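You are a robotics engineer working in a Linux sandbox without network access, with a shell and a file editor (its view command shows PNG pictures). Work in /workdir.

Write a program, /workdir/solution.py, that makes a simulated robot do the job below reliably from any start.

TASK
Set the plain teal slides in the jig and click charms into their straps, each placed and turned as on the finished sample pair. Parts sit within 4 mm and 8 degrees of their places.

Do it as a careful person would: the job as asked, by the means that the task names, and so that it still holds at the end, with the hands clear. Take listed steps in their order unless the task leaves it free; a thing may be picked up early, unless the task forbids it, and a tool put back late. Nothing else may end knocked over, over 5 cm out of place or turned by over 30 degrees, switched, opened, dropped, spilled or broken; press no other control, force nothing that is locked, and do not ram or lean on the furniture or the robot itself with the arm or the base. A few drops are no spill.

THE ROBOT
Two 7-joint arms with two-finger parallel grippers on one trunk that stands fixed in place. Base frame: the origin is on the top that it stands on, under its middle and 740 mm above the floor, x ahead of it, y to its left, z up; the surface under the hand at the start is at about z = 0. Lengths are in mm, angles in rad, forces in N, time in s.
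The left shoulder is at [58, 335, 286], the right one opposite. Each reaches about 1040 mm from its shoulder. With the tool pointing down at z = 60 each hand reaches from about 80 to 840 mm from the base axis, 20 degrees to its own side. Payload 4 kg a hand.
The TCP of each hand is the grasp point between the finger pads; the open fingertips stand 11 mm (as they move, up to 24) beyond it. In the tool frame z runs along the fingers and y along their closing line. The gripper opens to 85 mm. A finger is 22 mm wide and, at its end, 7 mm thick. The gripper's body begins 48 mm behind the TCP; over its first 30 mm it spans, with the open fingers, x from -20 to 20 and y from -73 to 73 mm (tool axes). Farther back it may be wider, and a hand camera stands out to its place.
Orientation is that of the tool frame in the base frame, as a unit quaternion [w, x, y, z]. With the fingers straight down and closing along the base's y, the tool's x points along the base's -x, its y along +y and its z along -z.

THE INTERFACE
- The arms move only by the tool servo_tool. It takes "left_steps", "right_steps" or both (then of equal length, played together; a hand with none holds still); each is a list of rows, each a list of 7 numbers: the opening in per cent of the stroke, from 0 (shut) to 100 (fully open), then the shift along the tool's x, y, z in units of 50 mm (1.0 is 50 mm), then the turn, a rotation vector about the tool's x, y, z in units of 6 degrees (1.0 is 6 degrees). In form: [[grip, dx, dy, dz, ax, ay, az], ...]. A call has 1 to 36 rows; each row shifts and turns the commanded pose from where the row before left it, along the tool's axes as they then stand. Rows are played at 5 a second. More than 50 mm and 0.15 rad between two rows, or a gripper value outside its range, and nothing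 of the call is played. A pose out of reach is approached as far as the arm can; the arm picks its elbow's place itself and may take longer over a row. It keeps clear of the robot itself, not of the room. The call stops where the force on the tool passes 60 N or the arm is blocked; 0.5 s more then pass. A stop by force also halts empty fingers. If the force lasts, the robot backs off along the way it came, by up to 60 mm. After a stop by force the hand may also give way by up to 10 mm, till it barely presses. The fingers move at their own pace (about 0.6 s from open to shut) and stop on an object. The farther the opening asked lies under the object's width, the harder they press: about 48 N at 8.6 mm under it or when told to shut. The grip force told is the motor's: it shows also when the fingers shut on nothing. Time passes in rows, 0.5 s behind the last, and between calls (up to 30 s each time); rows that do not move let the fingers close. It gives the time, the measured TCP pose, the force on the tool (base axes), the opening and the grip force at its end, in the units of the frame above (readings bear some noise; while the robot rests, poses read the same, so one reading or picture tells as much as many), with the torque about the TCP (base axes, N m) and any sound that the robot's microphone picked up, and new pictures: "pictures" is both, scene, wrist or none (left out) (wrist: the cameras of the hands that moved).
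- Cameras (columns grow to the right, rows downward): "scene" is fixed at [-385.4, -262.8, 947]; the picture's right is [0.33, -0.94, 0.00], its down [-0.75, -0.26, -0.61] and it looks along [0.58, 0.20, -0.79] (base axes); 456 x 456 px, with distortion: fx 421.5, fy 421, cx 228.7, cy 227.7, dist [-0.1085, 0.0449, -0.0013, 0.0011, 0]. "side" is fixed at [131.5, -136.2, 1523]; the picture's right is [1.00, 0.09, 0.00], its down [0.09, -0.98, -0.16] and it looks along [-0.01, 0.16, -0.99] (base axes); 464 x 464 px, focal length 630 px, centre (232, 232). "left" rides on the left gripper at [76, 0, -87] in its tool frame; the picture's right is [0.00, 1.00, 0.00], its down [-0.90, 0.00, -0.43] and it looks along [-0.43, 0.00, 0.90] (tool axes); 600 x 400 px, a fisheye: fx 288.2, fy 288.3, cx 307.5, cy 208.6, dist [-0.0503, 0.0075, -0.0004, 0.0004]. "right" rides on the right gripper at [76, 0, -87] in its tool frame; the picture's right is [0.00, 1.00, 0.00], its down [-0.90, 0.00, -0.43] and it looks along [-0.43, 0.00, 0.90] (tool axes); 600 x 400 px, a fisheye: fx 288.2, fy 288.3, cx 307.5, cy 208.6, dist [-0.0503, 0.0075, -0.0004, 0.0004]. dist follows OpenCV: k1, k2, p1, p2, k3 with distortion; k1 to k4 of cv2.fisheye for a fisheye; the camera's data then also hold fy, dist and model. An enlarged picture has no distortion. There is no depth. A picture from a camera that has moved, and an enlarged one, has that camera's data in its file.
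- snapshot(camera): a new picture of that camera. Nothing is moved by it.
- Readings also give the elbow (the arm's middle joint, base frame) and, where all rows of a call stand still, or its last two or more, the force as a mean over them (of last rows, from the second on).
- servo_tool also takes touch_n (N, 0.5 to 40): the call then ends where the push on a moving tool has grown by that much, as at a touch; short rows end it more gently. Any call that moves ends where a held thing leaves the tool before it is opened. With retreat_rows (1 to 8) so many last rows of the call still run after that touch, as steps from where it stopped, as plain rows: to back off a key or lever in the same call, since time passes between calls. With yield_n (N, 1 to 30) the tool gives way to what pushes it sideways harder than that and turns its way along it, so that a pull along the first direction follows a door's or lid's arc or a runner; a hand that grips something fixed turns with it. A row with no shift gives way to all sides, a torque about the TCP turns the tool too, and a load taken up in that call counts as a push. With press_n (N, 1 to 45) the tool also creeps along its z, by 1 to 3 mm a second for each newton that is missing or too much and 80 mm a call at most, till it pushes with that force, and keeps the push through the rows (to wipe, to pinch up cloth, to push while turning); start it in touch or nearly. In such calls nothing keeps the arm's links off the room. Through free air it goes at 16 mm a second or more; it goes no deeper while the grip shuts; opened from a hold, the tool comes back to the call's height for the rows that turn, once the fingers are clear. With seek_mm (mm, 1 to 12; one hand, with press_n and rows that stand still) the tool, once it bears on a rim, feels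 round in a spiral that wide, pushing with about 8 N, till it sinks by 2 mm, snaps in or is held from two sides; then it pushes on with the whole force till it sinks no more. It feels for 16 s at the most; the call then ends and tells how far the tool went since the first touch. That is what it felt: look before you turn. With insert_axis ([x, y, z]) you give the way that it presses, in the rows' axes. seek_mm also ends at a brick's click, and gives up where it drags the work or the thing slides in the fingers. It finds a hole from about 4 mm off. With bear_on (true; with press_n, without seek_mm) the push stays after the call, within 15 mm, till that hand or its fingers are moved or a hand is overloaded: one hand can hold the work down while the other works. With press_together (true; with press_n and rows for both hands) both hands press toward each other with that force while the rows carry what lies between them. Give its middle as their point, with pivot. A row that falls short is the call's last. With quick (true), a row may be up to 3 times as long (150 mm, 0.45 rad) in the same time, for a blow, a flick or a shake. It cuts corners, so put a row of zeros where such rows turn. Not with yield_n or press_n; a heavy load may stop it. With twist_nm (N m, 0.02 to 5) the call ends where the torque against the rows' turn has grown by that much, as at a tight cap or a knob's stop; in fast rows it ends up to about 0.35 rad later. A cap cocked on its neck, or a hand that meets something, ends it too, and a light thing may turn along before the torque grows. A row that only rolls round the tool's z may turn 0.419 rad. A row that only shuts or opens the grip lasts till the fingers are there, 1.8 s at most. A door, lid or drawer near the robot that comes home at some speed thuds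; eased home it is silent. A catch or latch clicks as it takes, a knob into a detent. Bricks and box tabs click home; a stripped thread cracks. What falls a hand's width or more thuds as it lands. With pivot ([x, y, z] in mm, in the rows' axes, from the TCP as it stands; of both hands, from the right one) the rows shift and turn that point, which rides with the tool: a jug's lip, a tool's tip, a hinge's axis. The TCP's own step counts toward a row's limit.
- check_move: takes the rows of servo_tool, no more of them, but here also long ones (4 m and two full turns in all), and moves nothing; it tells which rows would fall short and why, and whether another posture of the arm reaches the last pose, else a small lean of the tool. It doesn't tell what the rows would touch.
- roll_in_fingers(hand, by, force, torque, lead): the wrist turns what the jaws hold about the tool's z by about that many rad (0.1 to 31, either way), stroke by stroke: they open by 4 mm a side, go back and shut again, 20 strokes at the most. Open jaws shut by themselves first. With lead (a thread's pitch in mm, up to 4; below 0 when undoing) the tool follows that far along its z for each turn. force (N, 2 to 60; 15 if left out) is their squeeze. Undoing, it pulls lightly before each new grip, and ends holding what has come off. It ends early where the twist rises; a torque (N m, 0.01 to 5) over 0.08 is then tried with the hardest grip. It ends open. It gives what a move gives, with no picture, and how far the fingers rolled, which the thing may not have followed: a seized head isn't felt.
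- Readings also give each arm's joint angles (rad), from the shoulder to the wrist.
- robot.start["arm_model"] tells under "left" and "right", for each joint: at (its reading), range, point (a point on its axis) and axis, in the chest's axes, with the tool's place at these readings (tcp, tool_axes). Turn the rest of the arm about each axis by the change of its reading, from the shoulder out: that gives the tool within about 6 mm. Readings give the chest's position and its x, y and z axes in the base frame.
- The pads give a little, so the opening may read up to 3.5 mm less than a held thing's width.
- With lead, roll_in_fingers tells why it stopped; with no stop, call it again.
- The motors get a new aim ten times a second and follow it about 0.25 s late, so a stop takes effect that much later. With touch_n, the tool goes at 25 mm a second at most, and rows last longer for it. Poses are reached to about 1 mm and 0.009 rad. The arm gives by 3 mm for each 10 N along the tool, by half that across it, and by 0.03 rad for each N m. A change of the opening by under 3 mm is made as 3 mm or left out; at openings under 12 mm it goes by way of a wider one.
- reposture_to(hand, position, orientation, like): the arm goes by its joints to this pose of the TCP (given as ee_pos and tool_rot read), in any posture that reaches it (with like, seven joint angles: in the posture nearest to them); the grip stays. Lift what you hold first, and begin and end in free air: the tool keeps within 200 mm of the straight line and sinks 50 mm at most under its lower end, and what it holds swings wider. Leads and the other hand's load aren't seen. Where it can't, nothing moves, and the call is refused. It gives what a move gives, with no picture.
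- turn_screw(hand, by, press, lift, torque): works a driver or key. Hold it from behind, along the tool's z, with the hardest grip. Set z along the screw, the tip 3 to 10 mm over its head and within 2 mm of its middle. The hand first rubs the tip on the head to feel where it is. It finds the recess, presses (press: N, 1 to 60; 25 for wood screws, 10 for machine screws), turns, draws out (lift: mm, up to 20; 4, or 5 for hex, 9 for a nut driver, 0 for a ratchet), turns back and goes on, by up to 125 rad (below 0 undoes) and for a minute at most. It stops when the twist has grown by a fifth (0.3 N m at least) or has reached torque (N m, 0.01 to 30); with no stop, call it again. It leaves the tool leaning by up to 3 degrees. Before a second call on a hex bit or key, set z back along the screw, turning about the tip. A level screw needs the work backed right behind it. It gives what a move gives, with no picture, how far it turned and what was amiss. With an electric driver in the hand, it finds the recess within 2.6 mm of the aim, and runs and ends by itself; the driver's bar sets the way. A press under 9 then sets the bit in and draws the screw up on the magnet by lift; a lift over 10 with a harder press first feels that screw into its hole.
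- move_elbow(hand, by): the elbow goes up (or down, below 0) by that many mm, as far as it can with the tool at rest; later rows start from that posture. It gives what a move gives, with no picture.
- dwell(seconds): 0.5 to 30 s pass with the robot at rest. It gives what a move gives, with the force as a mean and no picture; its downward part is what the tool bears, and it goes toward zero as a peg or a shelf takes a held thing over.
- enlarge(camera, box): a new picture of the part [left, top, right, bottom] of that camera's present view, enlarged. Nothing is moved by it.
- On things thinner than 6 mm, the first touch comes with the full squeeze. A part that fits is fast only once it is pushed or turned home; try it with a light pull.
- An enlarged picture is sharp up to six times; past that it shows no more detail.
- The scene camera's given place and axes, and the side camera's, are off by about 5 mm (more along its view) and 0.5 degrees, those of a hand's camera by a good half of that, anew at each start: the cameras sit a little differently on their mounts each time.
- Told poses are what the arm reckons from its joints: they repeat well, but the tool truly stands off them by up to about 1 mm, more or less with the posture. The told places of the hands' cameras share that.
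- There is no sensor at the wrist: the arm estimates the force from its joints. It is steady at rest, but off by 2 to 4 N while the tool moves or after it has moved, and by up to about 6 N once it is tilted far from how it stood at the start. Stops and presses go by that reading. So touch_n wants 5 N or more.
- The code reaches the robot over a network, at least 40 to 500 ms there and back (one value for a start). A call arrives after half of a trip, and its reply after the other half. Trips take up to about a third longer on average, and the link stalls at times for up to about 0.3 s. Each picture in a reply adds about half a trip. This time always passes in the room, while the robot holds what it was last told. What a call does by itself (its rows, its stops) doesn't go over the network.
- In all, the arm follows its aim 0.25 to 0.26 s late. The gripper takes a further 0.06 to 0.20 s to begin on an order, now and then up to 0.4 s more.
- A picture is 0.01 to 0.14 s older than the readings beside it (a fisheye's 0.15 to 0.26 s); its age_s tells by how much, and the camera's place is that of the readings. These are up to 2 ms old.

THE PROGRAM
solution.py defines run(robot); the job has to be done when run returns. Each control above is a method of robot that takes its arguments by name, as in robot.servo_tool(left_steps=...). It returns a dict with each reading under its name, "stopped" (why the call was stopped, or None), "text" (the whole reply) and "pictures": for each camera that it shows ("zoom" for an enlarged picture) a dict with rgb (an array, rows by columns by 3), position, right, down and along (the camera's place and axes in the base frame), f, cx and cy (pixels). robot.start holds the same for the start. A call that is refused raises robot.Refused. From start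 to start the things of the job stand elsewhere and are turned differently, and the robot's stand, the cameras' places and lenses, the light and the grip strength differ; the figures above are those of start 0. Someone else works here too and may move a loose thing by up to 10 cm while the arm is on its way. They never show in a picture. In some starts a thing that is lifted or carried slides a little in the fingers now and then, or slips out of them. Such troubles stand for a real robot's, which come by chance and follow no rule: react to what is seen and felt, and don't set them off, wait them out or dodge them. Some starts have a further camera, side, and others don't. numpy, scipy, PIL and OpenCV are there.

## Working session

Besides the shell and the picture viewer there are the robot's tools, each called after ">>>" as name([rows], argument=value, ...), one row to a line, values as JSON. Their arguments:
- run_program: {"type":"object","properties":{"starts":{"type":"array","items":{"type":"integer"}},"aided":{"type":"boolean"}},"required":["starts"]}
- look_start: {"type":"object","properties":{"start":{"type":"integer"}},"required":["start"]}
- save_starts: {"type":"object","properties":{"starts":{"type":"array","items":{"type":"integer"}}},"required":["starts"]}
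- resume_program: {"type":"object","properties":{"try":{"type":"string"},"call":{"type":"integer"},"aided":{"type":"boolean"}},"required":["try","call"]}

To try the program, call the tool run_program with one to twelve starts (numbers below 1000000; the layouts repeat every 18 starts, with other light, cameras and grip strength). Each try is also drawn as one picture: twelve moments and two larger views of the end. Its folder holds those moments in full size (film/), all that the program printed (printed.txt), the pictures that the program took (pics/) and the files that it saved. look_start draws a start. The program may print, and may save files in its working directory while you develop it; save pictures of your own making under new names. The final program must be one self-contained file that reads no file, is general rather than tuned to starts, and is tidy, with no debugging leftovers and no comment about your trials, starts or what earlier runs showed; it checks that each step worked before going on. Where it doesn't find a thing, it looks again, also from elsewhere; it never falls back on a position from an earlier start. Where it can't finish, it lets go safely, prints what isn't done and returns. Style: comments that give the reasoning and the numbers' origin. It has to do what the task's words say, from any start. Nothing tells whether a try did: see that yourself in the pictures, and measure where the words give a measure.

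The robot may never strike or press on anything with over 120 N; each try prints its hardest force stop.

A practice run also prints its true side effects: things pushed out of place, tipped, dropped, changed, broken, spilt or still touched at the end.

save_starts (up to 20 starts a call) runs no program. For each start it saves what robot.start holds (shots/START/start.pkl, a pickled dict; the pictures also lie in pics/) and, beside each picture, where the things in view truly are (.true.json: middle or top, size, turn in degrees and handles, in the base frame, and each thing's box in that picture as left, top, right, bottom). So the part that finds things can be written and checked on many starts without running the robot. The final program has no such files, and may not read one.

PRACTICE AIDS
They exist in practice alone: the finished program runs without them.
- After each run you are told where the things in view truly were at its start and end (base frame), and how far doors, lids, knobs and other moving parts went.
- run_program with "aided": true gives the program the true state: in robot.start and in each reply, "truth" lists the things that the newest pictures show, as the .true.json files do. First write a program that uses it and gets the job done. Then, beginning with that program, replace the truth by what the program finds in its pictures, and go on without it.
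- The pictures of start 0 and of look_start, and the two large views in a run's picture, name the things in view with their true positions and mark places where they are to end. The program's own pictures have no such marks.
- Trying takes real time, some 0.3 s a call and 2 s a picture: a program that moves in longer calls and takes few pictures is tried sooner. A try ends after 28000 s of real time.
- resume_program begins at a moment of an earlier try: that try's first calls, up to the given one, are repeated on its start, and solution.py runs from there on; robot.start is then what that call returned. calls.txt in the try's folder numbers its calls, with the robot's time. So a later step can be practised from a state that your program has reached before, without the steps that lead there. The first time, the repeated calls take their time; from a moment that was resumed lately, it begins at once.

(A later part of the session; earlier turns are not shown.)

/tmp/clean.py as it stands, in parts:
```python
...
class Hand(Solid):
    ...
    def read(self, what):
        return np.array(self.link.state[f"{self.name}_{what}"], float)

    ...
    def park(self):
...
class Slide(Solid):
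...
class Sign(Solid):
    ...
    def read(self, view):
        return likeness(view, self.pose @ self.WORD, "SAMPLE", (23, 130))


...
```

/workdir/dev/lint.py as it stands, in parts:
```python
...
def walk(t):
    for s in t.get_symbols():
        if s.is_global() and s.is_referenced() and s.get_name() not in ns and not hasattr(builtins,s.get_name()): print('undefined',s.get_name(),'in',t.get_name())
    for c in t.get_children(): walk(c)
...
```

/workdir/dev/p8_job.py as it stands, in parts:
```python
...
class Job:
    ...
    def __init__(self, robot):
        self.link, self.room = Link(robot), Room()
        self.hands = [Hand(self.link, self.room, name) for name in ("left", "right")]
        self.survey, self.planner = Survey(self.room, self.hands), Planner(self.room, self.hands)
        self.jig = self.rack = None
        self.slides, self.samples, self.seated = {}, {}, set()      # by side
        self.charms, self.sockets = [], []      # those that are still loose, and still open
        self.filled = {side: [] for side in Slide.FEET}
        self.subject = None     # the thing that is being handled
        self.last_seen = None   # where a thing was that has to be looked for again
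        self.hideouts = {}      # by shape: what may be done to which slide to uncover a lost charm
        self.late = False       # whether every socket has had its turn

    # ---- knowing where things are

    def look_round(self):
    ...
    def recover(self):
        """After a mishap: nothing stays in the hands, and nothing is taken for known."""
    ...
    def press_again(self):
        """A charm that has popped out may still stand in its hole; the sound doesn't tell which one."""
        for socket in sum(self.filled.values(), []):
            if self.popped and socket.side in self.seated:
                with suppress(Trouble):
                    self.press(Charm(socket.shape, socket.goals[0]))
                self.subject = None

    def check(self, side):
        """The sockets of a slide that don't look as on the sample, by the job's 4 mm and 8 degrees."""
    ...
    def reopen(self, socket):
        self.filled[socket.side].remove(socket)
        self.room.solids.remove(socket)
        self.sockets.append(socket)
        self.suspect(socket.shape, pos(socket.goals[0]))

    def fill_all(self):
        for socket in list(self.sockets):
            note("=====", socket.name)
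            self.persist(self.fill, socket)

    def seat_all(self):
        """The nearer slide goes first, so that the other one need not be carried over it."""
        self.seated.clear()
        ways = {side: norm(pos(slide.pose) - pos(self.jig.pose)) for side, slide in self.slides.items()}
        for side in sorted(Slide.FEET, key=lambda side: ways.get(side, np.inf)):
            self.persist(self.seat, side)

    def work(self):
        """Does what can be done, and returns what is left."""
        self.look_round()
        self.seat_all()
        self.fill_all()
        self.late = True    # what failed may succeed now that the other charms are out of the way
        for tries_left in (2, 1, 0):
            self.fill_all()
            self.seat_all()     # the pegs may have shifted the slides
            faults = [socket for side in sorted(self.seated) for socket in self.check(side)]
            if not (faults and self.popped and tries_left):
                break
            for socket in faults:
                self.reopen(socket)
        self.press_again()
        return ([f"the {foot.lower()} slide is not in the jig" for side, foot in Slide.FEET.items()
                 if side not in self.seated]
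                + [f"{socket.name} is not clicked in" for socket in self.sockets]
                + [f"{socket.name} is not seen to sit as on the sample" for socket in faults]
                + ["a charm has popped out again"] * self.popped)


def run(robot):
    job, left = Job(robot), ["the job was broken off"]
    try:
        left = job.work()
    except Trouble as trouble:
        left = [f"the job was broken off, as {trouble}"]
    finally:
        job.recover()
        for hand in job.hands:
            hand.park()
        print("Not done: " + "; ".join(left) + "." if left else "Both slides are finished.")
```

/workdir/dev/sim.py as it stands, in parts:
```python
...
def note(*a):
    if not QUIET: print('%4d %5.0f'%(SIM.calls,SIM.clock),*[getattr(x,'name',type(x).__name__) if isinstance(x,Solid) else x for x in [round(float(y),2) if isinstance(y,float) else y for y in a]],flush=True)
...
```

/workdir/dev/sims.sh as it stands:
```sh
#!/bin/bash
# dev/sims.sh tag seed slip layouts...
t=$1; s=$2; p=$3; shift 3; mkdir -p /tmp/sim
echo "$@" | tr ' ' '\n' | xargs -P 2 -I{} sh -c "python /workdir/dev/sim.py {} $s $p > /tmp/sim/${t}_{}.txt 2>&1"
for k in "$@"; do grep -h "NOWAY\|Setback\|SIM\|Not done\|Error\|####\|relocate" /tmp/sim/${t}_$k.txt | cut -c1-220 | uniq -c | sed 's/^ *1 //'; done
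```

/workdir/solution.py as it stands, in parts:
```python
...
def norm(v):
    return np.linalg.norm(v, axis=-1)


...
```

```bash
cd /workdir; cat dev/ed.py dev/final.py; cat > /tmp/e1.py <<'EOF'
exec(open('/workdir/dev/ed.py').read())
f='/workdir/dev/p8_job.py'
s=open(f).read()
a=s.index('    def work(self):')
s=s[:a]+'''    def work(self):
        self.look_round()
        self.seat_all()
        self.fill_all()
        self.late = True    # what failed may succeed now that the other charms are out of the way
        for tries_left in (2, 1, 0):
            self.fill_all()
            self.seat_all()     # the pegs may have shifted the slides
            faults = [socket for side in sorted(self.seated) for socket in self.check(side)]
            if not (faults and self.popped and tries_left):
                break
            for socket in faults:
                self.reopen(socket)
        self.press_again()
        self.faults = faults

    def left_to_do(self):
        left = [f"the {foot.lower()} slide is not in the jig" for side, foot in Slide.FEET.items()
                if side not in self.seated]
        left += [f"{socket.name} is not clicked in" for socket in self.sockets]
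        if self.popped:
            left.append("a charm has popped out again")
        if self.faults is None:
            return left + ["the straps are not known to be as on the sample"]
        return left + [f"{socket.name} is not seen to sit as on the sample" for socket in self.faults]


def run(robot):
    job = Job(robot)
    try:
        job.work()
    except Exception as error:      # whatever it was, the hands still have to let go and get clear
        note(traceback.format_exc())
        print(f"Broken off: {error}.")
    job.recover()
    for hand in job.hands:
        hand.park()
    left = job.left_to_do()
    print("Not done: " + "; ".join(left) + "." if left else "Both slides are finished.")
'''
s=s.replace('''        self.late = False       # whether every socket has had its turn
''','''        self.late = False       # whether every socket has had its turn
        self.faults = None      # the sockets that the last check did not pass
''')
open(f,'w').write(s)
EOF
python /tmp/e1.py; python dev/lint.py | grep -v "^arity"; dev/sims.sh z 0 0 0 12 | tail -4; tail -3 /tmp/sim/z_0.txt
```

```text
def sub(path,old,new,count=1):
    path='/workdir/dev/'+path; s=open(path).read(); assert old in s,(path,old[:60]); open(path,'w').write(s.replace(old,new,count))
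def cut(path,a,b,new):
    path='/workdir/dev/'+path; s=open(path).read(); i=s.index(a); j=len(s) if b is None else s.index(b,i); open(path,'w').write(s[:i]+new+s[j:])
"""Builds the clean solution.py: the parts without their note()/keep() lines."""
import ast,sys
parts='p0_doc p1_geom p2_parts p3_vision p4_motion p5_things p6_survey p7_plan p8_job'.split()
src=''.join(open(f'/workdir/dev/{p}.py').read() for p in parts)
drop=set()
for n in ast.walk(ast.parse(src)):
    if isinstance(n,ast.Expr) and isinstance(n.value,ast.Call) and getattr(n.value.func,'id','') in('note','keep'):
        drop|=set(range(n.lineno-1,n.end_lineno))
out='\n'.join(l for i,l in enumerate(src.split('\n')) if i not in drop)
ast.parse(out)
open(sys.argv[1] if len(sys.argv)>1 else '/workdir/solution.py','w').write(out)
print(len(out.split('\n')),'lines; long:',[(i+1,len(l)) for i,l in enumerate(out.split('\n')) if len(l)>120])
2431 lines; long: []
undefined c in top
undefined k in top
undefined shape in top
undefined cue in top
attr? Refused 805
unused ['_']
2431 lines
NOWAY left q [ 0.37  0.09  0.33  0.98 -0.06  1.63  0.6 ] to [ 1.53  0.76 -0.    1.55  0.    0.82  1.  ] [506. 283. 579.] [  79. -192.   67.] clear [16.    9.39] [16.   23.28]
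NOWAY left q [ 1.36  0.79 -0.28  1.55  0.27  0.84  0.78] to [ 1.03  0.61 -0.    1.64 -0.    0.9   0.54] [  79. -192.   65.] [310. -87. 126.] clear [ 9.39 16.  ] [16.  22.2]
 300   594 plan: relocate
#### layout 12 seed 0: clock 861 calls 431 cpu 52 {'check': 34, 'servo': 748, 'look': 35, 'elbow': 45}
 355   670 misfit right slide [-1.2  0.   0. ] 0.0 abs [308.  -8.   9.] [310.  45.   0.]
Both slides are finished.
#### layout 0 seed 0: clock 687 calls 366 cpu 22 {'check': 27, 'servo': 595, 'elbow': 31, 'look': 33}
```

```bash
cd /workdir; python dev/final.py; python - <<'EOF'
import ast
src=open('/workdir/solution.py').read(); t=ast.parse(src)
for f in ast.walk(t):
    if isinstance(f,ast.FunctionDef):
        st={n.id for n in ast.walk(f) if isinstance(n,ast.Name) and isinstance(n.ctx,ast.Store)}|{a.arg for a in f.args.args}
        ld={n.id for n in ast.walk(f) if isinstance(n,ast.Name) and isinstance(n.ctx,ast.Load)}
        u=st-ld-{'_','self'}
        if u: print(f.name,f.lineno,u)
EOF
grep -n -i "note(\|keep(\|open(\|pickle\|truth\|trial\|layout\|run [0-9]\|start [0-9]" solution.py; cp solution.py data/solution_045.py
```

```text
2431 lines; long: []
2376:    def reopen(self, socket):
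2405:                self.reopen(socket)
```

>>> run_program(starts=[133,134,135,136,137,139,141,142,143,144,145,146])

```text
start 133: the program ran to its end; ended at 1014 s after 585 calls; force stops 0; side effects: none; picture: runs/045_start133/film.png
truly, at the start (base frame, mm): plain teal left-foot slide middle [189.0, 668.0, 30.0], turned -38.0 degrees; plain teal right-foot slide middle [249.0, 434.0, 30.0], turned -104.0 degrees; star charm middle [130.0, 237.0, 9.0], turned 58.0 degrees; heart charm middle [88.0, 188.0, 8.0], turned -161.0 degrees; fish charm middle [20.0, 162.0, 7.0], turned -16.0 degrees; flower charm middle [121.0, 13.0, 9.0], turned 63.0 degrees; flower charm middle [147.0, 220.0, 9.0], turned 57.0 degrees; star charm middle [359.0, -112.0, 9.0], turned 50.0 degrees; heart charm middle [445.0, 126.0, 7.0], turned 68.0 degrees; fish charm middle [348.0, -66.0, 7.0], turned -109.0 degrees; leaf charm middle [365.0, 65.0, 15.0], turned -75.0 degrees; cloud charm middle [415.0, 14.0, 15.0], turned -150.0 degrees; charm rack middle [315.0, 40.0, 7.0], turned -90.0 degrees; sample sign middle [584.0, 25.0, 46.0], turned -90.0 degrees; finished left-foot sample middle [575.0, 298.0, 38.0], turned -90.0 degrees; finished right-foot sample middle [575.0, 192.0, 38.0], turned -90.0 degrees
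truly, at the end (base frame, mm): plain teal left-foot slide middle [311.0, 297.0, 39.0], turned -90.0 degrees; plain teal right-foot slide middle [310.0, 193.0, 39.0], turned -90.0 degrees; star charm middle [360.0, 177.0, 70.0], turned 126.0 degrees; heart charm middle [360.0, 282.0, 70.0], turned -90.0 degrees; fish charm middle [325.0, 178.0, 70.0], turned -90.0 degrees; flower charm middle [325.0, 282.0, 70.0], turned 29.0 degrees; flower charm middle [361.0, 207.0, 70.0], turned 30.0 degrees; star charm middle [360.0, 312.0, 70.0], turned 55.0 degrees; heart charm middle [324.0, 207.0, 70.0], turned -89.0 degrees; fish charm middle [325.0, 312.0, 70.0], turned -92.0 degrees
Setback: something slipped out of the right hand.
Both slides are finished.

start 134: the program ran to its end; ended at 770 s after 455 calls; force stops 0; side effects: none; picture: runs/045_start134/film.png
truly, at the start (base frame, mm): plain teal left-foot slide middle [422.0, 450.0, 30.0], turned -60.0 degrees; plain teal right-foot slide middle [272.0, 283.0, 30.0], turned -85.0 degrees; star charm middle [263.0, -92.0, 9.0], turned -144.0 degrees; heart charm middle [135.0, -24.0, 8.0], turned 95.0 degrees; fish charm middle [102.0, -85.0, 7.0], turned 104.0 degrees; flower charm middle [135.0, -234.0, 9.0], turned -103.0 degrees; flower charm middle [107.0, 15.0, 9.0], turned 93.0 degrees; star charm middle [509.0, -184.0, 9.0], turned 7.0 degrees; heart charm middle [373.0, -282.0, 11.0], turned 34.0 degrees; fish charm middle [477.0, -103.0, 7.0], turned -41.0 degrees; sample sign middle [584.0, -175.0, 46.0], turned -90.0 degrees; cloud charm middle [415.0, -186.0, 15.0], turned -150.0 degrees; leaf charm middle [365.0, -135.0, 15.0], turned -75.0 degrees; finished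 left-foot sample middle [575.0, 98.0, 38.0], turned -90.0 degrees; charm rack middle [315.0, -160.0, 7.0], turned -90.0 degrees; finished right-foot sample middle [575.0, -8.0, 38.0], turned -90.0 degrees
truly, at the end (base frame, mm): plain teal left-foot slide middle [309.0, 98.0, 39.0], turned -91.0 degrees; plain teal right-foot slide middle [311.0, -9.0, 39.0], turned -90.0 degrees; star charm middle [361.0, -25.0, 70.0], turned -162.0 degrees; heart charm middle [359.0, 83.0, 70.0], turned -90.0 degrees; fish charm middle [325.0, -24.0, 70.0], turned -92.0 degrees; flower charm middle [361.0, 5.0, 70.0], turned -30.0 degrees; flower charm middle [323.0, 84.0, 70.0], turned 89.0 degrees; star charm middle [359.0, 114.0, 70.0], turned 54.0 degrees; heart charm middle [324.0, 5.0, 70.0], turned -90.0 degrees; fish charm middle [324.0, 114.0, 70.0], turned -90.0 degrees
Both slides are finished.

start 135: the program ran to its end; ended at 896 s after 508 calls; force stops 0; side effects: none; picture: runs/045_start135/film.png
truly, at the start (base frame, mm): plain teal left-foot slide middle [273.0, 442.0, 30.0], turned -65.0 degrees; plain teal right-foot slide middle [271.0, 238.0, 30.0], turned 83.0 degrees; star charm middle [118.0, 15.0, 9.0], turned 137.0 degrees; heart charm middle [362.0, -85.0, 6.0], turned -71.0 degrees; fish charm middle [107.0, -223.0, 7.0], turned -178.0 degrees; flower charm middle [348.0, -275.0, 9.0], turned -176.0 degrees; flower charm middle [242.0, -299.0, 9.0], turned 18.0 degrees; star charm middle [498.0, -120.0, 9.0], turned 107.0 degrees; heart charm middle [216.0, -90.0, 8.0], turned 159.0 degrees; fish charm middle [150.0, -114.0, 7.0], turned 176.0 degrees; finished left-foot sample middle [575.0, 98.0, 38.0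], turned -90.0 degrees; cloud charm middle [415.0, -186.0, 15.0], turned -150.0 degrees; sample sign middle [584.0, -175.0, 46.0], turned -90.0 degrees; finished right-foot sample middle [575.0, -8.0, 38.0], turned -90.0 degrees; leaf charm middle [365.0, -135.0, 15.0], turned -75.0 degrees; sandal strap middle [485.0, -520.0, 35.0], turned -95.0 degrees
truly, at the end (base frame, mm): plain teal left-foot slide middle [309.0, 100.0, 39.0], turned -91.0 degrees; plain teal right-foot slide middle [310.0, -8.0, 39.0], turned -89.0 degrees; star charm middle [360.0, -22.0, 70.0], turned 54.0 degrees; heart charm middle [358.0, 84.0, 70.0], turned -90.0 degrees; fish charm middle [323.0, 115.0, 70.0], turned -91.0 degrees; flower charm middle [323.0, 85.0, 70.0], turned -150.0 degrees; flower charm middle [360.0, 8.0, 70.0], turned 30.0 degrees; star charm middle [359.0, 114.0, 70.0], turned 126.0 degrees; heart charm middle [323.0, 7.0, 70.0], turned -89.0 degrees; fish charm middle [324.0, -22.0, 70.0], turned -90.0 degrees
Setback: something slipped out of the left hand.
Setback: the fingers met something 2.7 mm short of the left slide.
Both slides are finished.

start 136: the program ran to its end; ended at 735 s after 522 calls; force stops 0; side effects: none; picture: runs/045_start136/film.png
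truly, at the start (base frame, mm): plain teal left-foot slide middle [421.0, 312.0, 30.0], turned 8.0 degrees; plain teal right-foot slide middle [223.0, 161.0, 30.0], turned 128.0 degrees; star charm middle [81.0, -26.0, 9.0], turned 60.0 degrees; heart charm middle [504.0, -246.0, 8.0], turned -82.0 degrees; fish charm middle [175.0, -168.0, 7.0], turned 104.0 degrees; flower charm middle [142.0, -218.0, 9.0], turned -23.0 degrees; flower charm middle [67.0, -124.0, 9.0], turned -87.0 degrees; star charm middle [346.0, -191.0, 11.0], turned -27.0 degrees; heart charm middle [413.0, -355.0, 11.0], turned 10.0 degrees; fish charm middle [119.0, -275.0, 7.0], turned 160.0 degrees; finished left-foot sample middle [575.0, -2.0, 38.0], turned -90.0 degrees; sandal strap middle [485.0, -620.0, 35.0], turned -95.0 degrees; sample sign middle [584.0, -275.0, 46.0], turned -90.0 degrees; finished right-foot sample middle [575.0, -108.0, 38.0], turned -90.0 degrees; cloud charm middle [415.0, -286.0, 15.0], turned -150.0 degrees; left-foot massage sole middle [315.0, -545.0, 15.0], turned -92.0 degrees
truly, at the end (base frame, mm): plain teal left-foot slide middle [310.0, -4.0, 39.0], turned -90.0 degrees; plain teal right-foot slide middle [310.0, -109.0, 39.0], turned -91.0 degrees; star charm middle [360.0, -125.0, 70.0], turned 126.0 degrees; heart charm middle [360.0, -19.0, 70.0], turned -90.0 degrees; fish charm middle [325.0, -124.0, 70.0], turned -90.0 degrees; flower charm middle [361.0, -95.0, 70.0], turned 30.0 degrees; flower charm middle [325.0, -19.0, 70.0], turned -30.0 degrees; star charm middle [360.0, 10.0, 70.0], turned 125.0 degrees; heart charm middle [324.0, -94.0, 70.0], turned -91.0 degrees; fish charm middle [325.0, 11.0, 70.0], turned -91.0 degrees
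Both slides are finished.

start 137: the program ran to its end; ended at 928 s after 481 calls; force stops 0; side effects: none; picture: runs/045_start137/film.png
truly, at the start (base frame, mm): plain teal left-foot slide middle [322.0, 338.0, 30.0], turned -68.0 degrees; plain teal right-foot slide middle [367.0, 161.0, 30.0], turned -90.0 degrees; star charm middle [444.0, -125.0, 8.0], turned 104.0 degrees; heart charm middle [101.0, -108.0, 8.0], turned 116.0 degrees; fish charm middle [483.0, -342.0, 7.0], turned -40.0 degrees; flower charm middle [472.0, -198.0, 9.0], turned 55.0 degrees; flower charm middle [393.0, -363.0, 9.0], turned -66.0 degrees; star charm middle [201.0, -323.0, 8.0], turned 92.0 degrees; heart charm middle [276.0, -184.0, 13.0], turned 3.0 degrees; fish charm middle [127.0, -48.0, 7.0], turned -87.0 degrees; cloud charm middle [415.0, -286.0, 15.0], turned -150.0 degrees; sample sign middle [584.0, -275.0, 46.0], turned -90.0 degrees; leaf charm middle [365.0, -235.0, 15.0], turned -75.0 degrees; finished left-foot sample middle [575.0, -2.0, 38.0], turned -90.0 degrees; charm rack middle [315.0, -260.0, 7.0], turned -90.0 degrees; sandal strap middle [485.0, -620.0, 35.0], turned -95.0 degrees
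truly, at the end (base frame, mm): plain teal left-foot slide middle [311.0, -2.0, 39.0], turned -90.0 degrees; plain teal right-foot slide middle [311.0, -107.0, 39.0], turned -90.0 degrees; star charm middle [361.0, -123.0, 70.0], turned -161.0 degrees; heart charm middle [324.0, -93.0, 70.0], turned -90.0 degrees; fish charm middle [325.0, 13.0, 70.0], turned -90.0 degrees; flower charm middle [361.0, -93.0, 70.0], turned 89.0 degrees; flower charm middle [325.0, -16.0, 70.0], turned -30.0 degrees; star charm middle [360.0, 13.0, 70.0], turned 127.0 degrees; heart charm middle [360.0, -16.0, 70.0], turned -90.0 degrees; fish charm middle [325.0, -122.0, 70.0], turned -91.0 degrees
Setback: the star charm is not where it was.
Both slides are finished.

start 139: the program ran to its end; ended at 762 s after 515 calls; force stops 0; side effects: none; picture: runs/045_start139/film.png
truly, at the start (base frame, mm): plain teal left-foot slide middle [242.0, 385.0, 30.0], turned 92.0 degrees; plain teal right-foot slide middle [222.0, 214.0, 30.0], turned -90.0 degrees; star charm middle [61.0, -241.0, 9.0], turned -117.0 degrees; heart charm middle [285.0, -139.0, 8.0], turned -147.0 degrees; fish charm middle [234.0, -335.0, 7.0], turned -34.0 degrees; flower charm middle [437.0, -197.0, 9.0], turned -132.0 degrees; flower charm middle [101.0, 54.0, 9.0], turned 19.0 degrees; star charm middle [318.0, -289.0, 9.0], turned 93.0 degrees; heart charm middle [58.0, -90.0, 8.0], turned 74.0 degrees; fish charm middle [51.0, -167.0, 7.0], turned 61.0 degrees; finished left-foot sample middle [525.0, 48.0, 38.0], turned -90.0 degrees; finished right-foot sample middle [525.0, -58.0, 38.0], turned -90.0 degrees; cloud charm middle [365.0, -236.0, 15.0], turned -150.0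 degrees; sample sign middle [534.0, -225.0, 46.0], turned -90.0 degrees; sandal strap middle [435.0, -570.0, 35.0], turned -95.0 degrees; leaf charm middle [315.0, -185.0, 15.0], turned -75.0 degrees
truly, at the end (base frame, mm): plain teal left-foot slide middle [261.0, 49.0, 39.0], turned -91.0 degrees; plain teal right-foot slide middle [259.0, -60.0, 39.0], turned -90.0 degrees; star charm middle [310.0, -75.0, 70.0], turned -91.0 degrees; heart charm middle [311.0, 34.0, 70.0], turned -90.0 degrees; fish charm middle [276.0, 64.0, 70.0], turned -91.0 degrees; flower charm middle [275.0, 34.0, 70.0], turned -91.0 degrees; flower charm middle [310.0, -45.0, 70.0], turned -90.0 degrees; star charm middle [311.0, 63.0, 70.0], turned 126.0 degrees; heart charm middle [273.0, -45.0, 70.0], turned -90.0 degrees; fish charm middle [273.0, -75.0, 70.0], turned -90.0 degrees
Setback: something slipped out of the right hand.
Both slides are finished.

start 141: the program ran to its end; ended at 685 s after 474 calls; force stops 0; side effects: none; picture: runs/045_start141/film.png
truly, at the start (base frame, mm): plain teal left-foot slide middle [322.0, 397.0, 30.0], turned -50.0 degrees; plain teal right-foot slide middle [205.0, 213.0, 30.0], turned -94.0 degrees; star charm middle [113.0, -45.0, 9.0], turned 145.0 degrees; heart charm middle [240.0, -334.0, 8.0], turned 49.0 degrees; fish charm middle [6.0, -100.0, 7.0], turned 73.0 degrees; flower charm middle [84.0, -100.0, 9.0], turned -50.0 degrees; flower charm middle [84.0, 58.0, 9.0], turned 151.0 degrees; star charm middle [63.0, -247.0, 9.0], turned -37.0 degrees; heart charm middle [226.0, -308.0, 11.0], turned 175.0 degrees; fish charm middle [444.0, -201.0, 7.0], turned 78.0 degrees; finished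 left-foot sample middle [525.0, 48.0, 38.0], turned -90.0 degrees; sample sign middle [534.0, -225.0, 46.0], turned -90.0 degrees; cloud charm middle [365.0, -236.0, 15.0], turned -150.0 degrees; finished right-foot sample middle [525.0, -58.0, 38.0], turned -90.0 degrees; leaf charm middle [315.0, -185.0, 15.0], turned -75.0 degrees; charm rack middle [265.0, -210.0, 7.0], turned -90.0 degrees
truly, at the end (base frame, mm): plain teal left-foot slide middle [260.0, 49.0, 39.0], turned -91.0 degrees; plain teal right-foot slide middle [260.0, -58.0, 39.0], turned -90.0 degrees; star charm middle [310.0, 63.0, 70.0], turned 125.0 degrees; heart charm middle [309.0, 34.0, 70.0], turned -91.0 degrees; fish charm middle [274.0, -73.0, 70.0], turned -91.0 degrees; flower charm middle [310.0, -43.0, 70.0], turned -30.0 degrees; flower charm middle [274.0, 34.0, 70.0], turned 149.0 degrees; star charm middle [310.0, -72.0, 70.0], turned -17.0 degrees; heart charm middle [274.0, -43.0, 70.0], turned -89.0 degrees; fish charm middle [274.0, 64.0, 70.0], turned -91.0 degrees
Both slides are finished.

start 142: the program ran to its end; ended at 831 s after 535 calls; force stops 0; side effects: none; picture: runs/045_start142/film.png
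truly, at the start (base frame, mm): plain teal left-foot slide middle [361.0, 299.0, 30.0], turned 76.0 degrees; plain teal right-foot slide middle [271.0, 132.0, 30.0], turned -69.0 degrees; star charm middle [347.0, -408.0, 9.0], turned 131.0 degrees; heart charm middle [55.0, -197.0, 8.0], turned -139.0 degrees; fish charm middle [431.0, 102.0, 7.0], turned -84.0 degrees; flower charm middle [167.0, -16.0, 9.0], turned -78.0 degrees; flower charm middle [117.0, -118.0, 9.0], turned -74.0 degrees; star charm middle [438.0, -181.0, 9.0], turned -128.0 degrees; heart charm middle [487.0, -244.0, 11.0], turned 156.0 degrees; fish charm middle [416.0, -358.0, 7.0], turned 159.0 degrees; cloud charm middle [415.0, -286.0, 15.0], turned -150.0 degrees; sample sign middle [584.0, -275.0, 46.0], turned -90.0 degrees; leaf charm middle [365.0, -235.0, 15.0], turned -75.0 degrees; finished left-foot sample middle [575.0, -2.0, 38.0], turned -90.0 degrees; charm rack middle [315.0, -260.0, 7.0], turned -90.0 degrees; finished right-foot sample middle [575.0, -108.0, 38.0], turned -90.0 degrees
truly, at the end (base frame, mm): plain teal left-foot slide middle [310.0, -3.0, 39.0], turned -90.0 degrees; plain teal right-foot slide middle [309.0, -107.0, 39.0], turned -90.0 degrees; star charm middle [360.0, 12.0, 70.0], turned -162.0 degrees; heart charm middle [359.0, -17.0, 70.0], turned -90.0 degrees; fish charm middle [324.0, -122.0, 70.0], turned -90.0 degrees; flower charm middle [324.0, -17.0, 70.0], turned -30.0 degrees; flower charm middle [359.0, -92.0, 70.0], turned -29.0 degrees; star charm middle [360.0, -122.0, 70.0], turned -162.0 degrees; heart charm middle [323.0, -92.0, 70.0], turned -91.0 degrees; fish charm middle [324.0, 12.0, 70.0], turned -90.0 degrees
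Setback: something slipped out of the right hand.
Setback: something slipped out of the right hand.
Both slides are finished.

start 143: the program ran to its end; ended at 859 s after 552 calls; force stops 0; side effects: none; picture: runs/045_start143/film.png
truly, at the start (base frame, mm): plain teal left-foot slide middle [307.0, 412.0, 30.0], turned 163.0 degrees; plain teal right-foot slide middle [334.0, 201.0, 30.0], turned -74.0 degrees; star charm middle [463.0, -325.0, 9.0], turned 137.0 degrees; heart charm middle [299.0, -347.0, 8.0], turned -45.0 degrees; fish charm middle [341.0, -278.0, 7.0], turned -28.0 degrees; flower charm middle [138.0, -34.0, 9.0], turned 142.0 degrees; flower charm middle [442.0, -119.0, 7.0], turned 34.0 degrees; star charm middle [307.0, -138.0, 11.0], turned 81.0 degrees; heart charm middle [254.0, -268.0, 14.0], turned 101.0 degrees; fish charm middle [493.0, -189.0, 7.0], turned -160.0 degrees; finished left-foot sample middle [575.0, 48.0, 38.0], turned -90.0 degrees; finished right-foot sample middle [575.0, -58.0, 38.0], turned -90.0 degrees; cloud charm middle [415.0, -236.0, 15.0], turned -150.0 degrees; sample sign middle [584.0, -225.0, 46.0], turned -90.0 degrees; leaf charm middle [365.0, -185.0, 15.0], turned -75.0 degrees; charm rack middle [315.0, -210.0, 7.0], turned -90.0 degrees
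truly, at the end (base frame, mm): plain teal left-foot slide middle [311.0, 48.0, 39.0], turned -90.0 degrees; plain teal right-foot slide middle [310.0, -58.0, 39.0], turned -91.0 degrees; star charm middle [362.0, 61.0, 70.0], turned -162.0 degrees; heart charm middle [324.0, -44.0, 70.0], turned -91.0 degrees; fish charm middle [324.0, -73.0, 70.0], turned -91.0 degrees; flower charm middle [325.0, 33.0, 70.0], turned 149.0 degrees; flower charm middle [361.0, -44.0, 70.0], turned 29.0 degrees; star charm middle [360.0, -73.0, 70.0], turned 54.0 degrees; heart charm middle [361.0, 33.0, 70.0], turned -90.0 degrees; fish charm middle [326.0, 63.0, 70.0], turned -90.0 degrees
Setback: something slipped out of the left hand.
Setback: the fingers met something 6.5 mm short of the star charm.
Setback: something slipped out of the right hand.
Setback: something slipped out of the left hand.
Both slides are finished.

start 144: the program ran to its end; ended at 756 s after 551 calls; force stops 0; side effects: none; picture: runs/045_start144/film.png
truly, at the start (base frame, mm): plain teal left-foot slide middle [387.0, 458.0, 30.0], turned 146.0 degrees; plain teal right-foot slide middle [234.0, 222.0, 30.0], turned -100.0 degrees; star charm middle [66.0, -211.0, 9.0], turned -134.0 degrees; heart charm middle [290.0, -289.0, 8.0], turned -41.0 degrees; fish charm middle [163.0, -286.0, 7.0], turned -37.0 degrees; flower charm middle [457.0, -95.0, 9.0], turned 46.0 degrees; flower charm middle [351.0, -90.0, 9.0], turned -42.0 degrees; star charm middle [247.0, -239.0, 9.0], turned -37.0 degrees; heart charm middle [155.0, -52.0, 11.0], turned -153.0 degrees; fish charm middle [190.0, -91.0, 7.0], turned -72.0 degrees; sample sign middle [584.0, -175.0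, 46.0], turned -90.0 degrees; cloud charm middle [415.0, -186.0, 15.0], turned -150.0 degrees; finished left-foot sample middle [575.0, 98.0, 38.0], turned -90.0 degrees; leaf charm middle [365.0, -135.0, 15.0], turned -75.0 degrees; charm rack middle [315.0, -160.0, 7.0], turned -90.0 degrees; finished right-foot sample middle [575.0, -8.0, 38.0], turned -90.0 degrees
truly, at the end (base frame, mm): plain teal left-foot slide middle [310.0, 99.0, 39.0], turned -90.0 degrees; plain teal right-foot slide middle [311.0, -8.0, 39.0], turned -90.0 degrees; star charm middle [362.0, -24.0, 70.0], turned -90.0 degrees; heart charm middle [360.0, 84.0, 70.0], turned -90.0 degrees; fish charm middle [325.0, 114.0, 70.0], turned -91.0 degrees; flower charm middle [325.0, 84.0, 70.0], turned 89.0 degrees; flower charm middle [361.0, 6.0, 70.0], turned -90.0 degrees; star charm middle [360.0, 114.0, 70.0], turned 53.0 degrees; heart charm middle [324.0, 6.0, 70.0], turned -90.0 degrees; fish charm middle [325.0, -23.0, 70.0], turned -91.0 degrees
Setback: something slipped out of the left hand.
Setback: something slipped out of the left hand.
Both slides are finished.

start 145: the program ran to its end; ended at 769 s after 541 calls; force stops 0; side effects: none; picture: runs/045_start145/film.png
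truly, at the start (base frame, mm): plain teal left-foot slide middle [450.0, 600.0, 30.0], turned -92.0 degrees; plain teal right-foot slide middle [312.0, 437.0, 30.0], turned 74.0 degrees; star charm middle [145.0, -2.0, 9.0], turned 122.0 degrees; heart charm middle [50.0, 192.0, 8.0], turned -43.0 degrees; fish charm middle [503.0, 38.0, 7.0], turned -136.0 degrees; flower charm middle [24.0, 83.0, 9.0], turned 157.0 degrees; flower charm middle [230.0, 115.0, 8.0], turned 127.0 degrees; star charm middle [375.0, -111.0, 9.0], turned 142.0 degrees; heart charm middle [157.0, 311.0, 8.0], turned 8.0 degrees; fish charm middle [334.0, -59.0, 7.0], turned -150.0 degrees; leaf charm middle [365.0, 65.0, 15.0], turned -75.0 degrees; cloud charm middle [415.0, 14.0, 15.0], turned -150.0 degrees; charm rack middle [315.0, 40.0, 7.0], turned -90.0 degrees; sample sign middle [584.0, 25.0, 46.0], turned -90.0 degrees; finished left-foot sample middle [575.0, 298.0, 38.0], turned -90.0 degrees; finished right-foot sample middle [575.0, 192.0, 38.0], turned -90.0 degrees
truly, at the end (base frame, mm): plain teal left-foot slide middle [309.0, 299.0, 39.0], turned -91.0 degrees; plain teal right-foot slide middle [309.0, 192.0, 39.0], turned -90.0 degrees; star charm middle [360.0, 312.0, 70.0], turned -163.0 degrees; heart charm middle [323.0, 206.0, 70.0], turned -90.0 degrees; fish charm middle [324.0, 177.0, 70.0], turned -90.0 degrees; flower charm middle [360.0, 206.0, 70.0], turned 27.0 degrees; flower charm middle [323.0, 284.0, 70.0], turned -31.0 degrees; star charm middle [359.0, 176.0, 70.0], turned 126.0 degrees; heart charm middle [359.0, 283.0, 70.0], turned -90.0 degrees; fish charm middle [324.0, 314.0, 70.0], turned -94.0 degrees
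Both slides are finished.

start 146: the program ran to its end; ended at 832 s after 481 calls; force stops 0; side effects: none; picture: runs/045_start146/film.png
truly, at the start (base frame, mm): plain teal left-foot slide middle [217.0, 525.0, 30.0], turned -46.0 degrees; plain teal right-foot slide middle [259.0, 329.0, 30.0], turned -107.0 degrees; star charm middle [151.0, 130.0, 9.0], turned 128.0 degrees; heart charm middle [269.0, 15.0, 9.0], turned -1.0 degrees; fish charm middle [378.0, 7.0, 11.0], turned -12.0 degrees; flower charm middle [429.0, 8.0, 9.0], turned 124.0 degrees; flower charm middle [84.0, -42.0, 9.0], turned -9.0 degrees; star charm middle [339.0, -211.0, 9.0], turned -50.0 degrees; heart charm middle [189.0, -139.0, 11.0], turned 3.0 degrees; fish charm middle [359.0, -149.0, 7.0], turned 145.0 degrees; leaf charm middle [365.0, -35.0, 15.0], turned -75.0 degrees; cloud charm middle [415.0, -86.0, 15.0], turned -150.0 degrees; charm rack middle [315.0, -60.0, 7.0], turned -90.0 degrees; sample sign middle [584.0, -75.0, 46.0], turned -90.0 degrees; finished right-foot sample middle [575.0, 92.0, 38.0], turned -90.0 degrees; finished left-foot sample middle [575.0, 198.0, 38.0], turned -90.0 degrees
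truly, at the end (base frame, mm): plain teal left-foot slide middle [311.0, 197.0, 39.0], turned -90.0 degrees; plain teal right-foot slide middle [311.0, 92.0, 39.0], turned -90.0 degrees; star charm middle [360.0, 212.0, 70.0], turned 126.0 degrees; heart charm middle [360.0, 183.0, 70.0], turned -89.0 degrees; fish charm middle [325.0, 213.0, 70.0], turned -91.0 degrees; flower charm middle [325.0, 183.0, 70.0], turned 149.0 degrees; flower charm middle [361.0, 107.0, 70.0], turned -90.0 degrees; star charm middle [362.0, 78.0, 70.0], turned -18.0 degrees; heart charm middle [325.0, 107.0, 70.0], turned -90.0 degrees; fish charm middle [325.0, 77.0, 70.0], turned -91.0 degrees
Both slides are finished.
```

```bash
cd /workdir
cat > dev/judge.py <<'EOF'
"""stdin: one line per try: start, then kind x y z yaw ... (L, R, s, h, f = fish, w = flower)."""
import sys,numpy as np
J={**dict.fromkeys((0,3,4,8,9),(310,45)),1:(310,245),7:(310,245),2:(310,145),5:(260,-105),**dict.fromkeys((6,13,15),(260,-5)),**dict.fromkeys((10,11,14,16),(310,-55)),12:(260,-155),17:(310,-5)}
WANT=[('L',0,53,39),('R',0,-53,39),('w',15,38,70),('f',15,68,70),('h',51,38,70),('s',51,68,70),('h',15,-38,70),('f',15,-68,70),('w',51,-38,70),('s',51,-68,70)]
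for line in sys.stdin:
    w=line.split()
    if not w: continue
    s=int(w[0]); jx,jy=J[s%18]; got=[(w[i],*map(float,w[i+1:i+5])) for i in range(1,len(w),5)]; D=[];A=[]
    for k,x,y,z in WANT:
        d,g=min((np.linalg.norm(np.subtract(g[1:4],(jx+x,jy+y,z))),g) for g in got if g[0]==k); per={'w':60,'s':72}.get(k,360)
        D.append(d); A.append(abs((g[4]+90+per/2)%per-per/2))
    print(s,'parts',len(got),'worst %.1f mm, %.0f deg'%(max(D),max(A)),'OK' if max(D)<4 and max(A)<8 else 'FAIL')
EOF
python dev/judge.py <<'EOF'
133 L 311 297 39 -90 R 310 193 39 -90 s 360 177 70 126 h 360 282 70 -90 f 325 178 70 -90 w 325 282 70 29 w 361 207 70 30 s 360 312 70 55 h 324 207 70 -89 f 325 312 70 -92
134 L 309 98 39 -91 R 311 -9 39 -90 s 361 -25 70 -162 h 359 83 70 -90 f 325 -24 70 -92 w 361 5 70 -30 w 323 84 70 89 s 359 114 70 54 h 324 5 70 -90 f 324 114 70 -90
135 L 309 100 39 -91 R 310 -8 39 -89 s 360 -22 70 54 h 358 84 70 -90 f 323 115 70 -91 w 323 85 70 -150 w 360 8 70 30 s 359 114 70 126 h 323 7 70 -89 f 324 -22 70 -90
136 L 310 -4 39 -90 R 310 -109 39 -91 s 360 -125 70 126 h 360 -19 70 -90 f 325 -124 70 -90 w 361 -95 70 30 w 325 -19 70 -30 s 360 10 70 125 h 324 -94 70 -91 f 325 11 70 -91
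137 L 311 -2 39 -90 R 311 -107 39 -90 s 361 -123 70 -161 h 324 -93 70 -90 f 325 13 70 -90 w 361 -93 70 89 w 325 -16 70 -30 s 360 13 70 127 h 360 -16 70 -90 f 325 -122 70 -91
139 L 261 49 39 -91 R 259 -60 39 -90 s 310 -75 70 -91 h 311 34 70 -90 f 276 64 70 -91 w 275 34 70 -91 w 310 -45 70 -90 s 311 63 70 126 h 273 -45 70 -90 f 273 -75 70 -90
141 L 260 49 39 -91 R 260 -58 39 -90 s 310 63 70 125 h 309 34 70 -91 f 274 -73 70 -91 w 310 -43 70 -30 w 274 34 70 149 s 310 -72 70 -17 h 274 -43 70 -89 f 274 64 70 -91
142 L 310 -3 39 -90 R 309 -107 39 -90 s 360 12 70 -162 h 359 -17 70 -90 f 324 -122 70 -90 w 324 -17 70 -30 w 359 -92 70 -29 s 360 -122 70 -162 h 323 -92 70 -91 f 324 12 70 -90
143 L 311 48 39 -90 R 310 -58 39 -91 s 362 61 70 -162 h 324 -44 70 -91 f 324 -73 70 -91 w 325 33 70 149 w 361 -44 70 29 s 360 -73 70 54 h 361 33 70 -90 f 326 63 70 -90
144 L 310 99 39 -90 R 311 -8 39 -90 s 362 -24 70 -90 h 360 84 70 -90 f 325 114 70 -91 w 325 84 70 89 w 361 6 70 -90 s 360 114 70 53 h 324 6 70 -90 f 325 -23 70 -91
145 L 309 299 39 -91 R 309 192 39 -90 s 360 312 70 -163 h 323 206 70 -90 f 324 177 70 -90 w 360 206 70 27 w 323 284 70 -31 s 359 176 70 126 h 359 283 70 -90 f 324 314 70 -94
146 L 311 197 39 -90 R 311 92 39 -90 s 360 212 70 126 h 360 183 70 -89 f 325 213 70 -91 w 325 183 70 149 w 361 107 70 -90 s 362 78 70 -18 h 325 107 70 -90 f 325 77 70 -91
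EOF
ls runs/045_start143/pics | tail -16
```

```text
133 parts 10 worst 1.4 mm, 2 deg OK
134 parts 10 worst 2.2 mm, 2 deg OK
135 parts 10 worst 3.2 mm, 1 deg OK
136 parts 10 worst 3.2 mm, 1 deg OK
137 parts 10 worst 1.4 mm, 1 deg OK
139 parts 10 worst 2.8 mm, 1 deg OK
141 parts 10 worst 2.2 mm, 1 deg OK
142 parts 10 worst 2.2 mm, 1 deg OK
143 parts 10 worst 2.2 mm, 1 deg OK
144 parts 10 worst 1.4 mm, 1 deg OK
145 parts 10 worst 2.2 mm, 4 deg OK
146 parts 10 worst 1.4 mm, 1 deg OK
571_zoom.json
571_zoom.png
576_zoom.json
576_zoom.png
589_zoom.json
589_zoom.png
592_zoom.json
592_zoom.png
595_zoom.json
595_zoom.png
598_zoom.json
598_zoom.png
601_zoom.json
601_zoom.png
604_zoom.json
604_zoom.png
```

View /workdir/runs/045_start143/film.png

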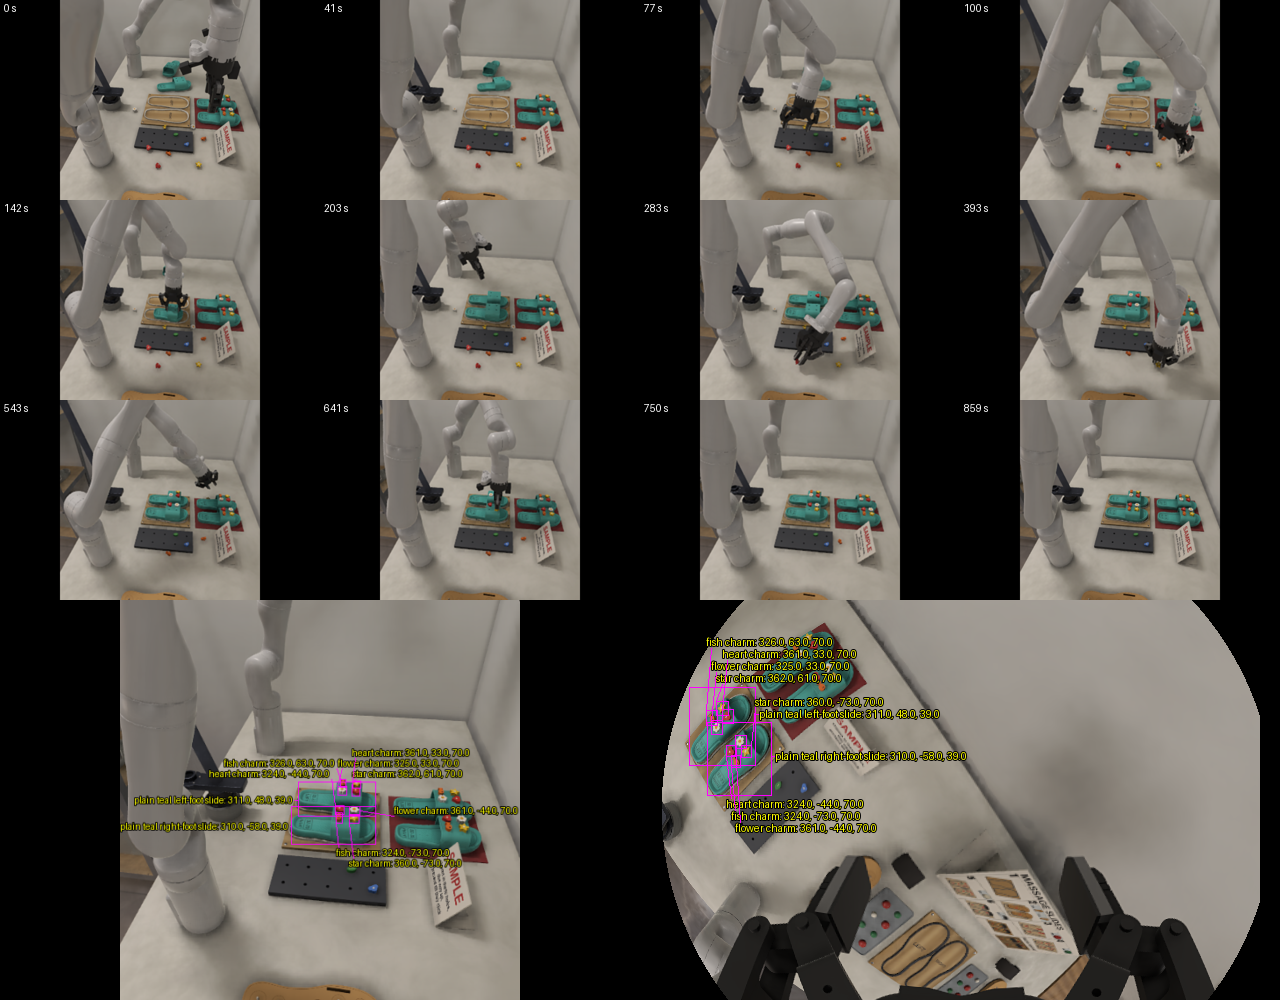

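```bash
cd /workdir; cmp solution.py data/solution_045.py && echo same; python -c "print([(s,s%18) for s in (147,148,149,150,158,174,700001,812345,923456,345678,456789,567891)])"
```

```text
same
[(147, 3), (148, 4), (149, 5), (150, 6), (158, 14), (174, 12), (700001, 17), (812345, 5), (923456, 2), (345678, 6), (456789, 3), (567891, 9)]
```

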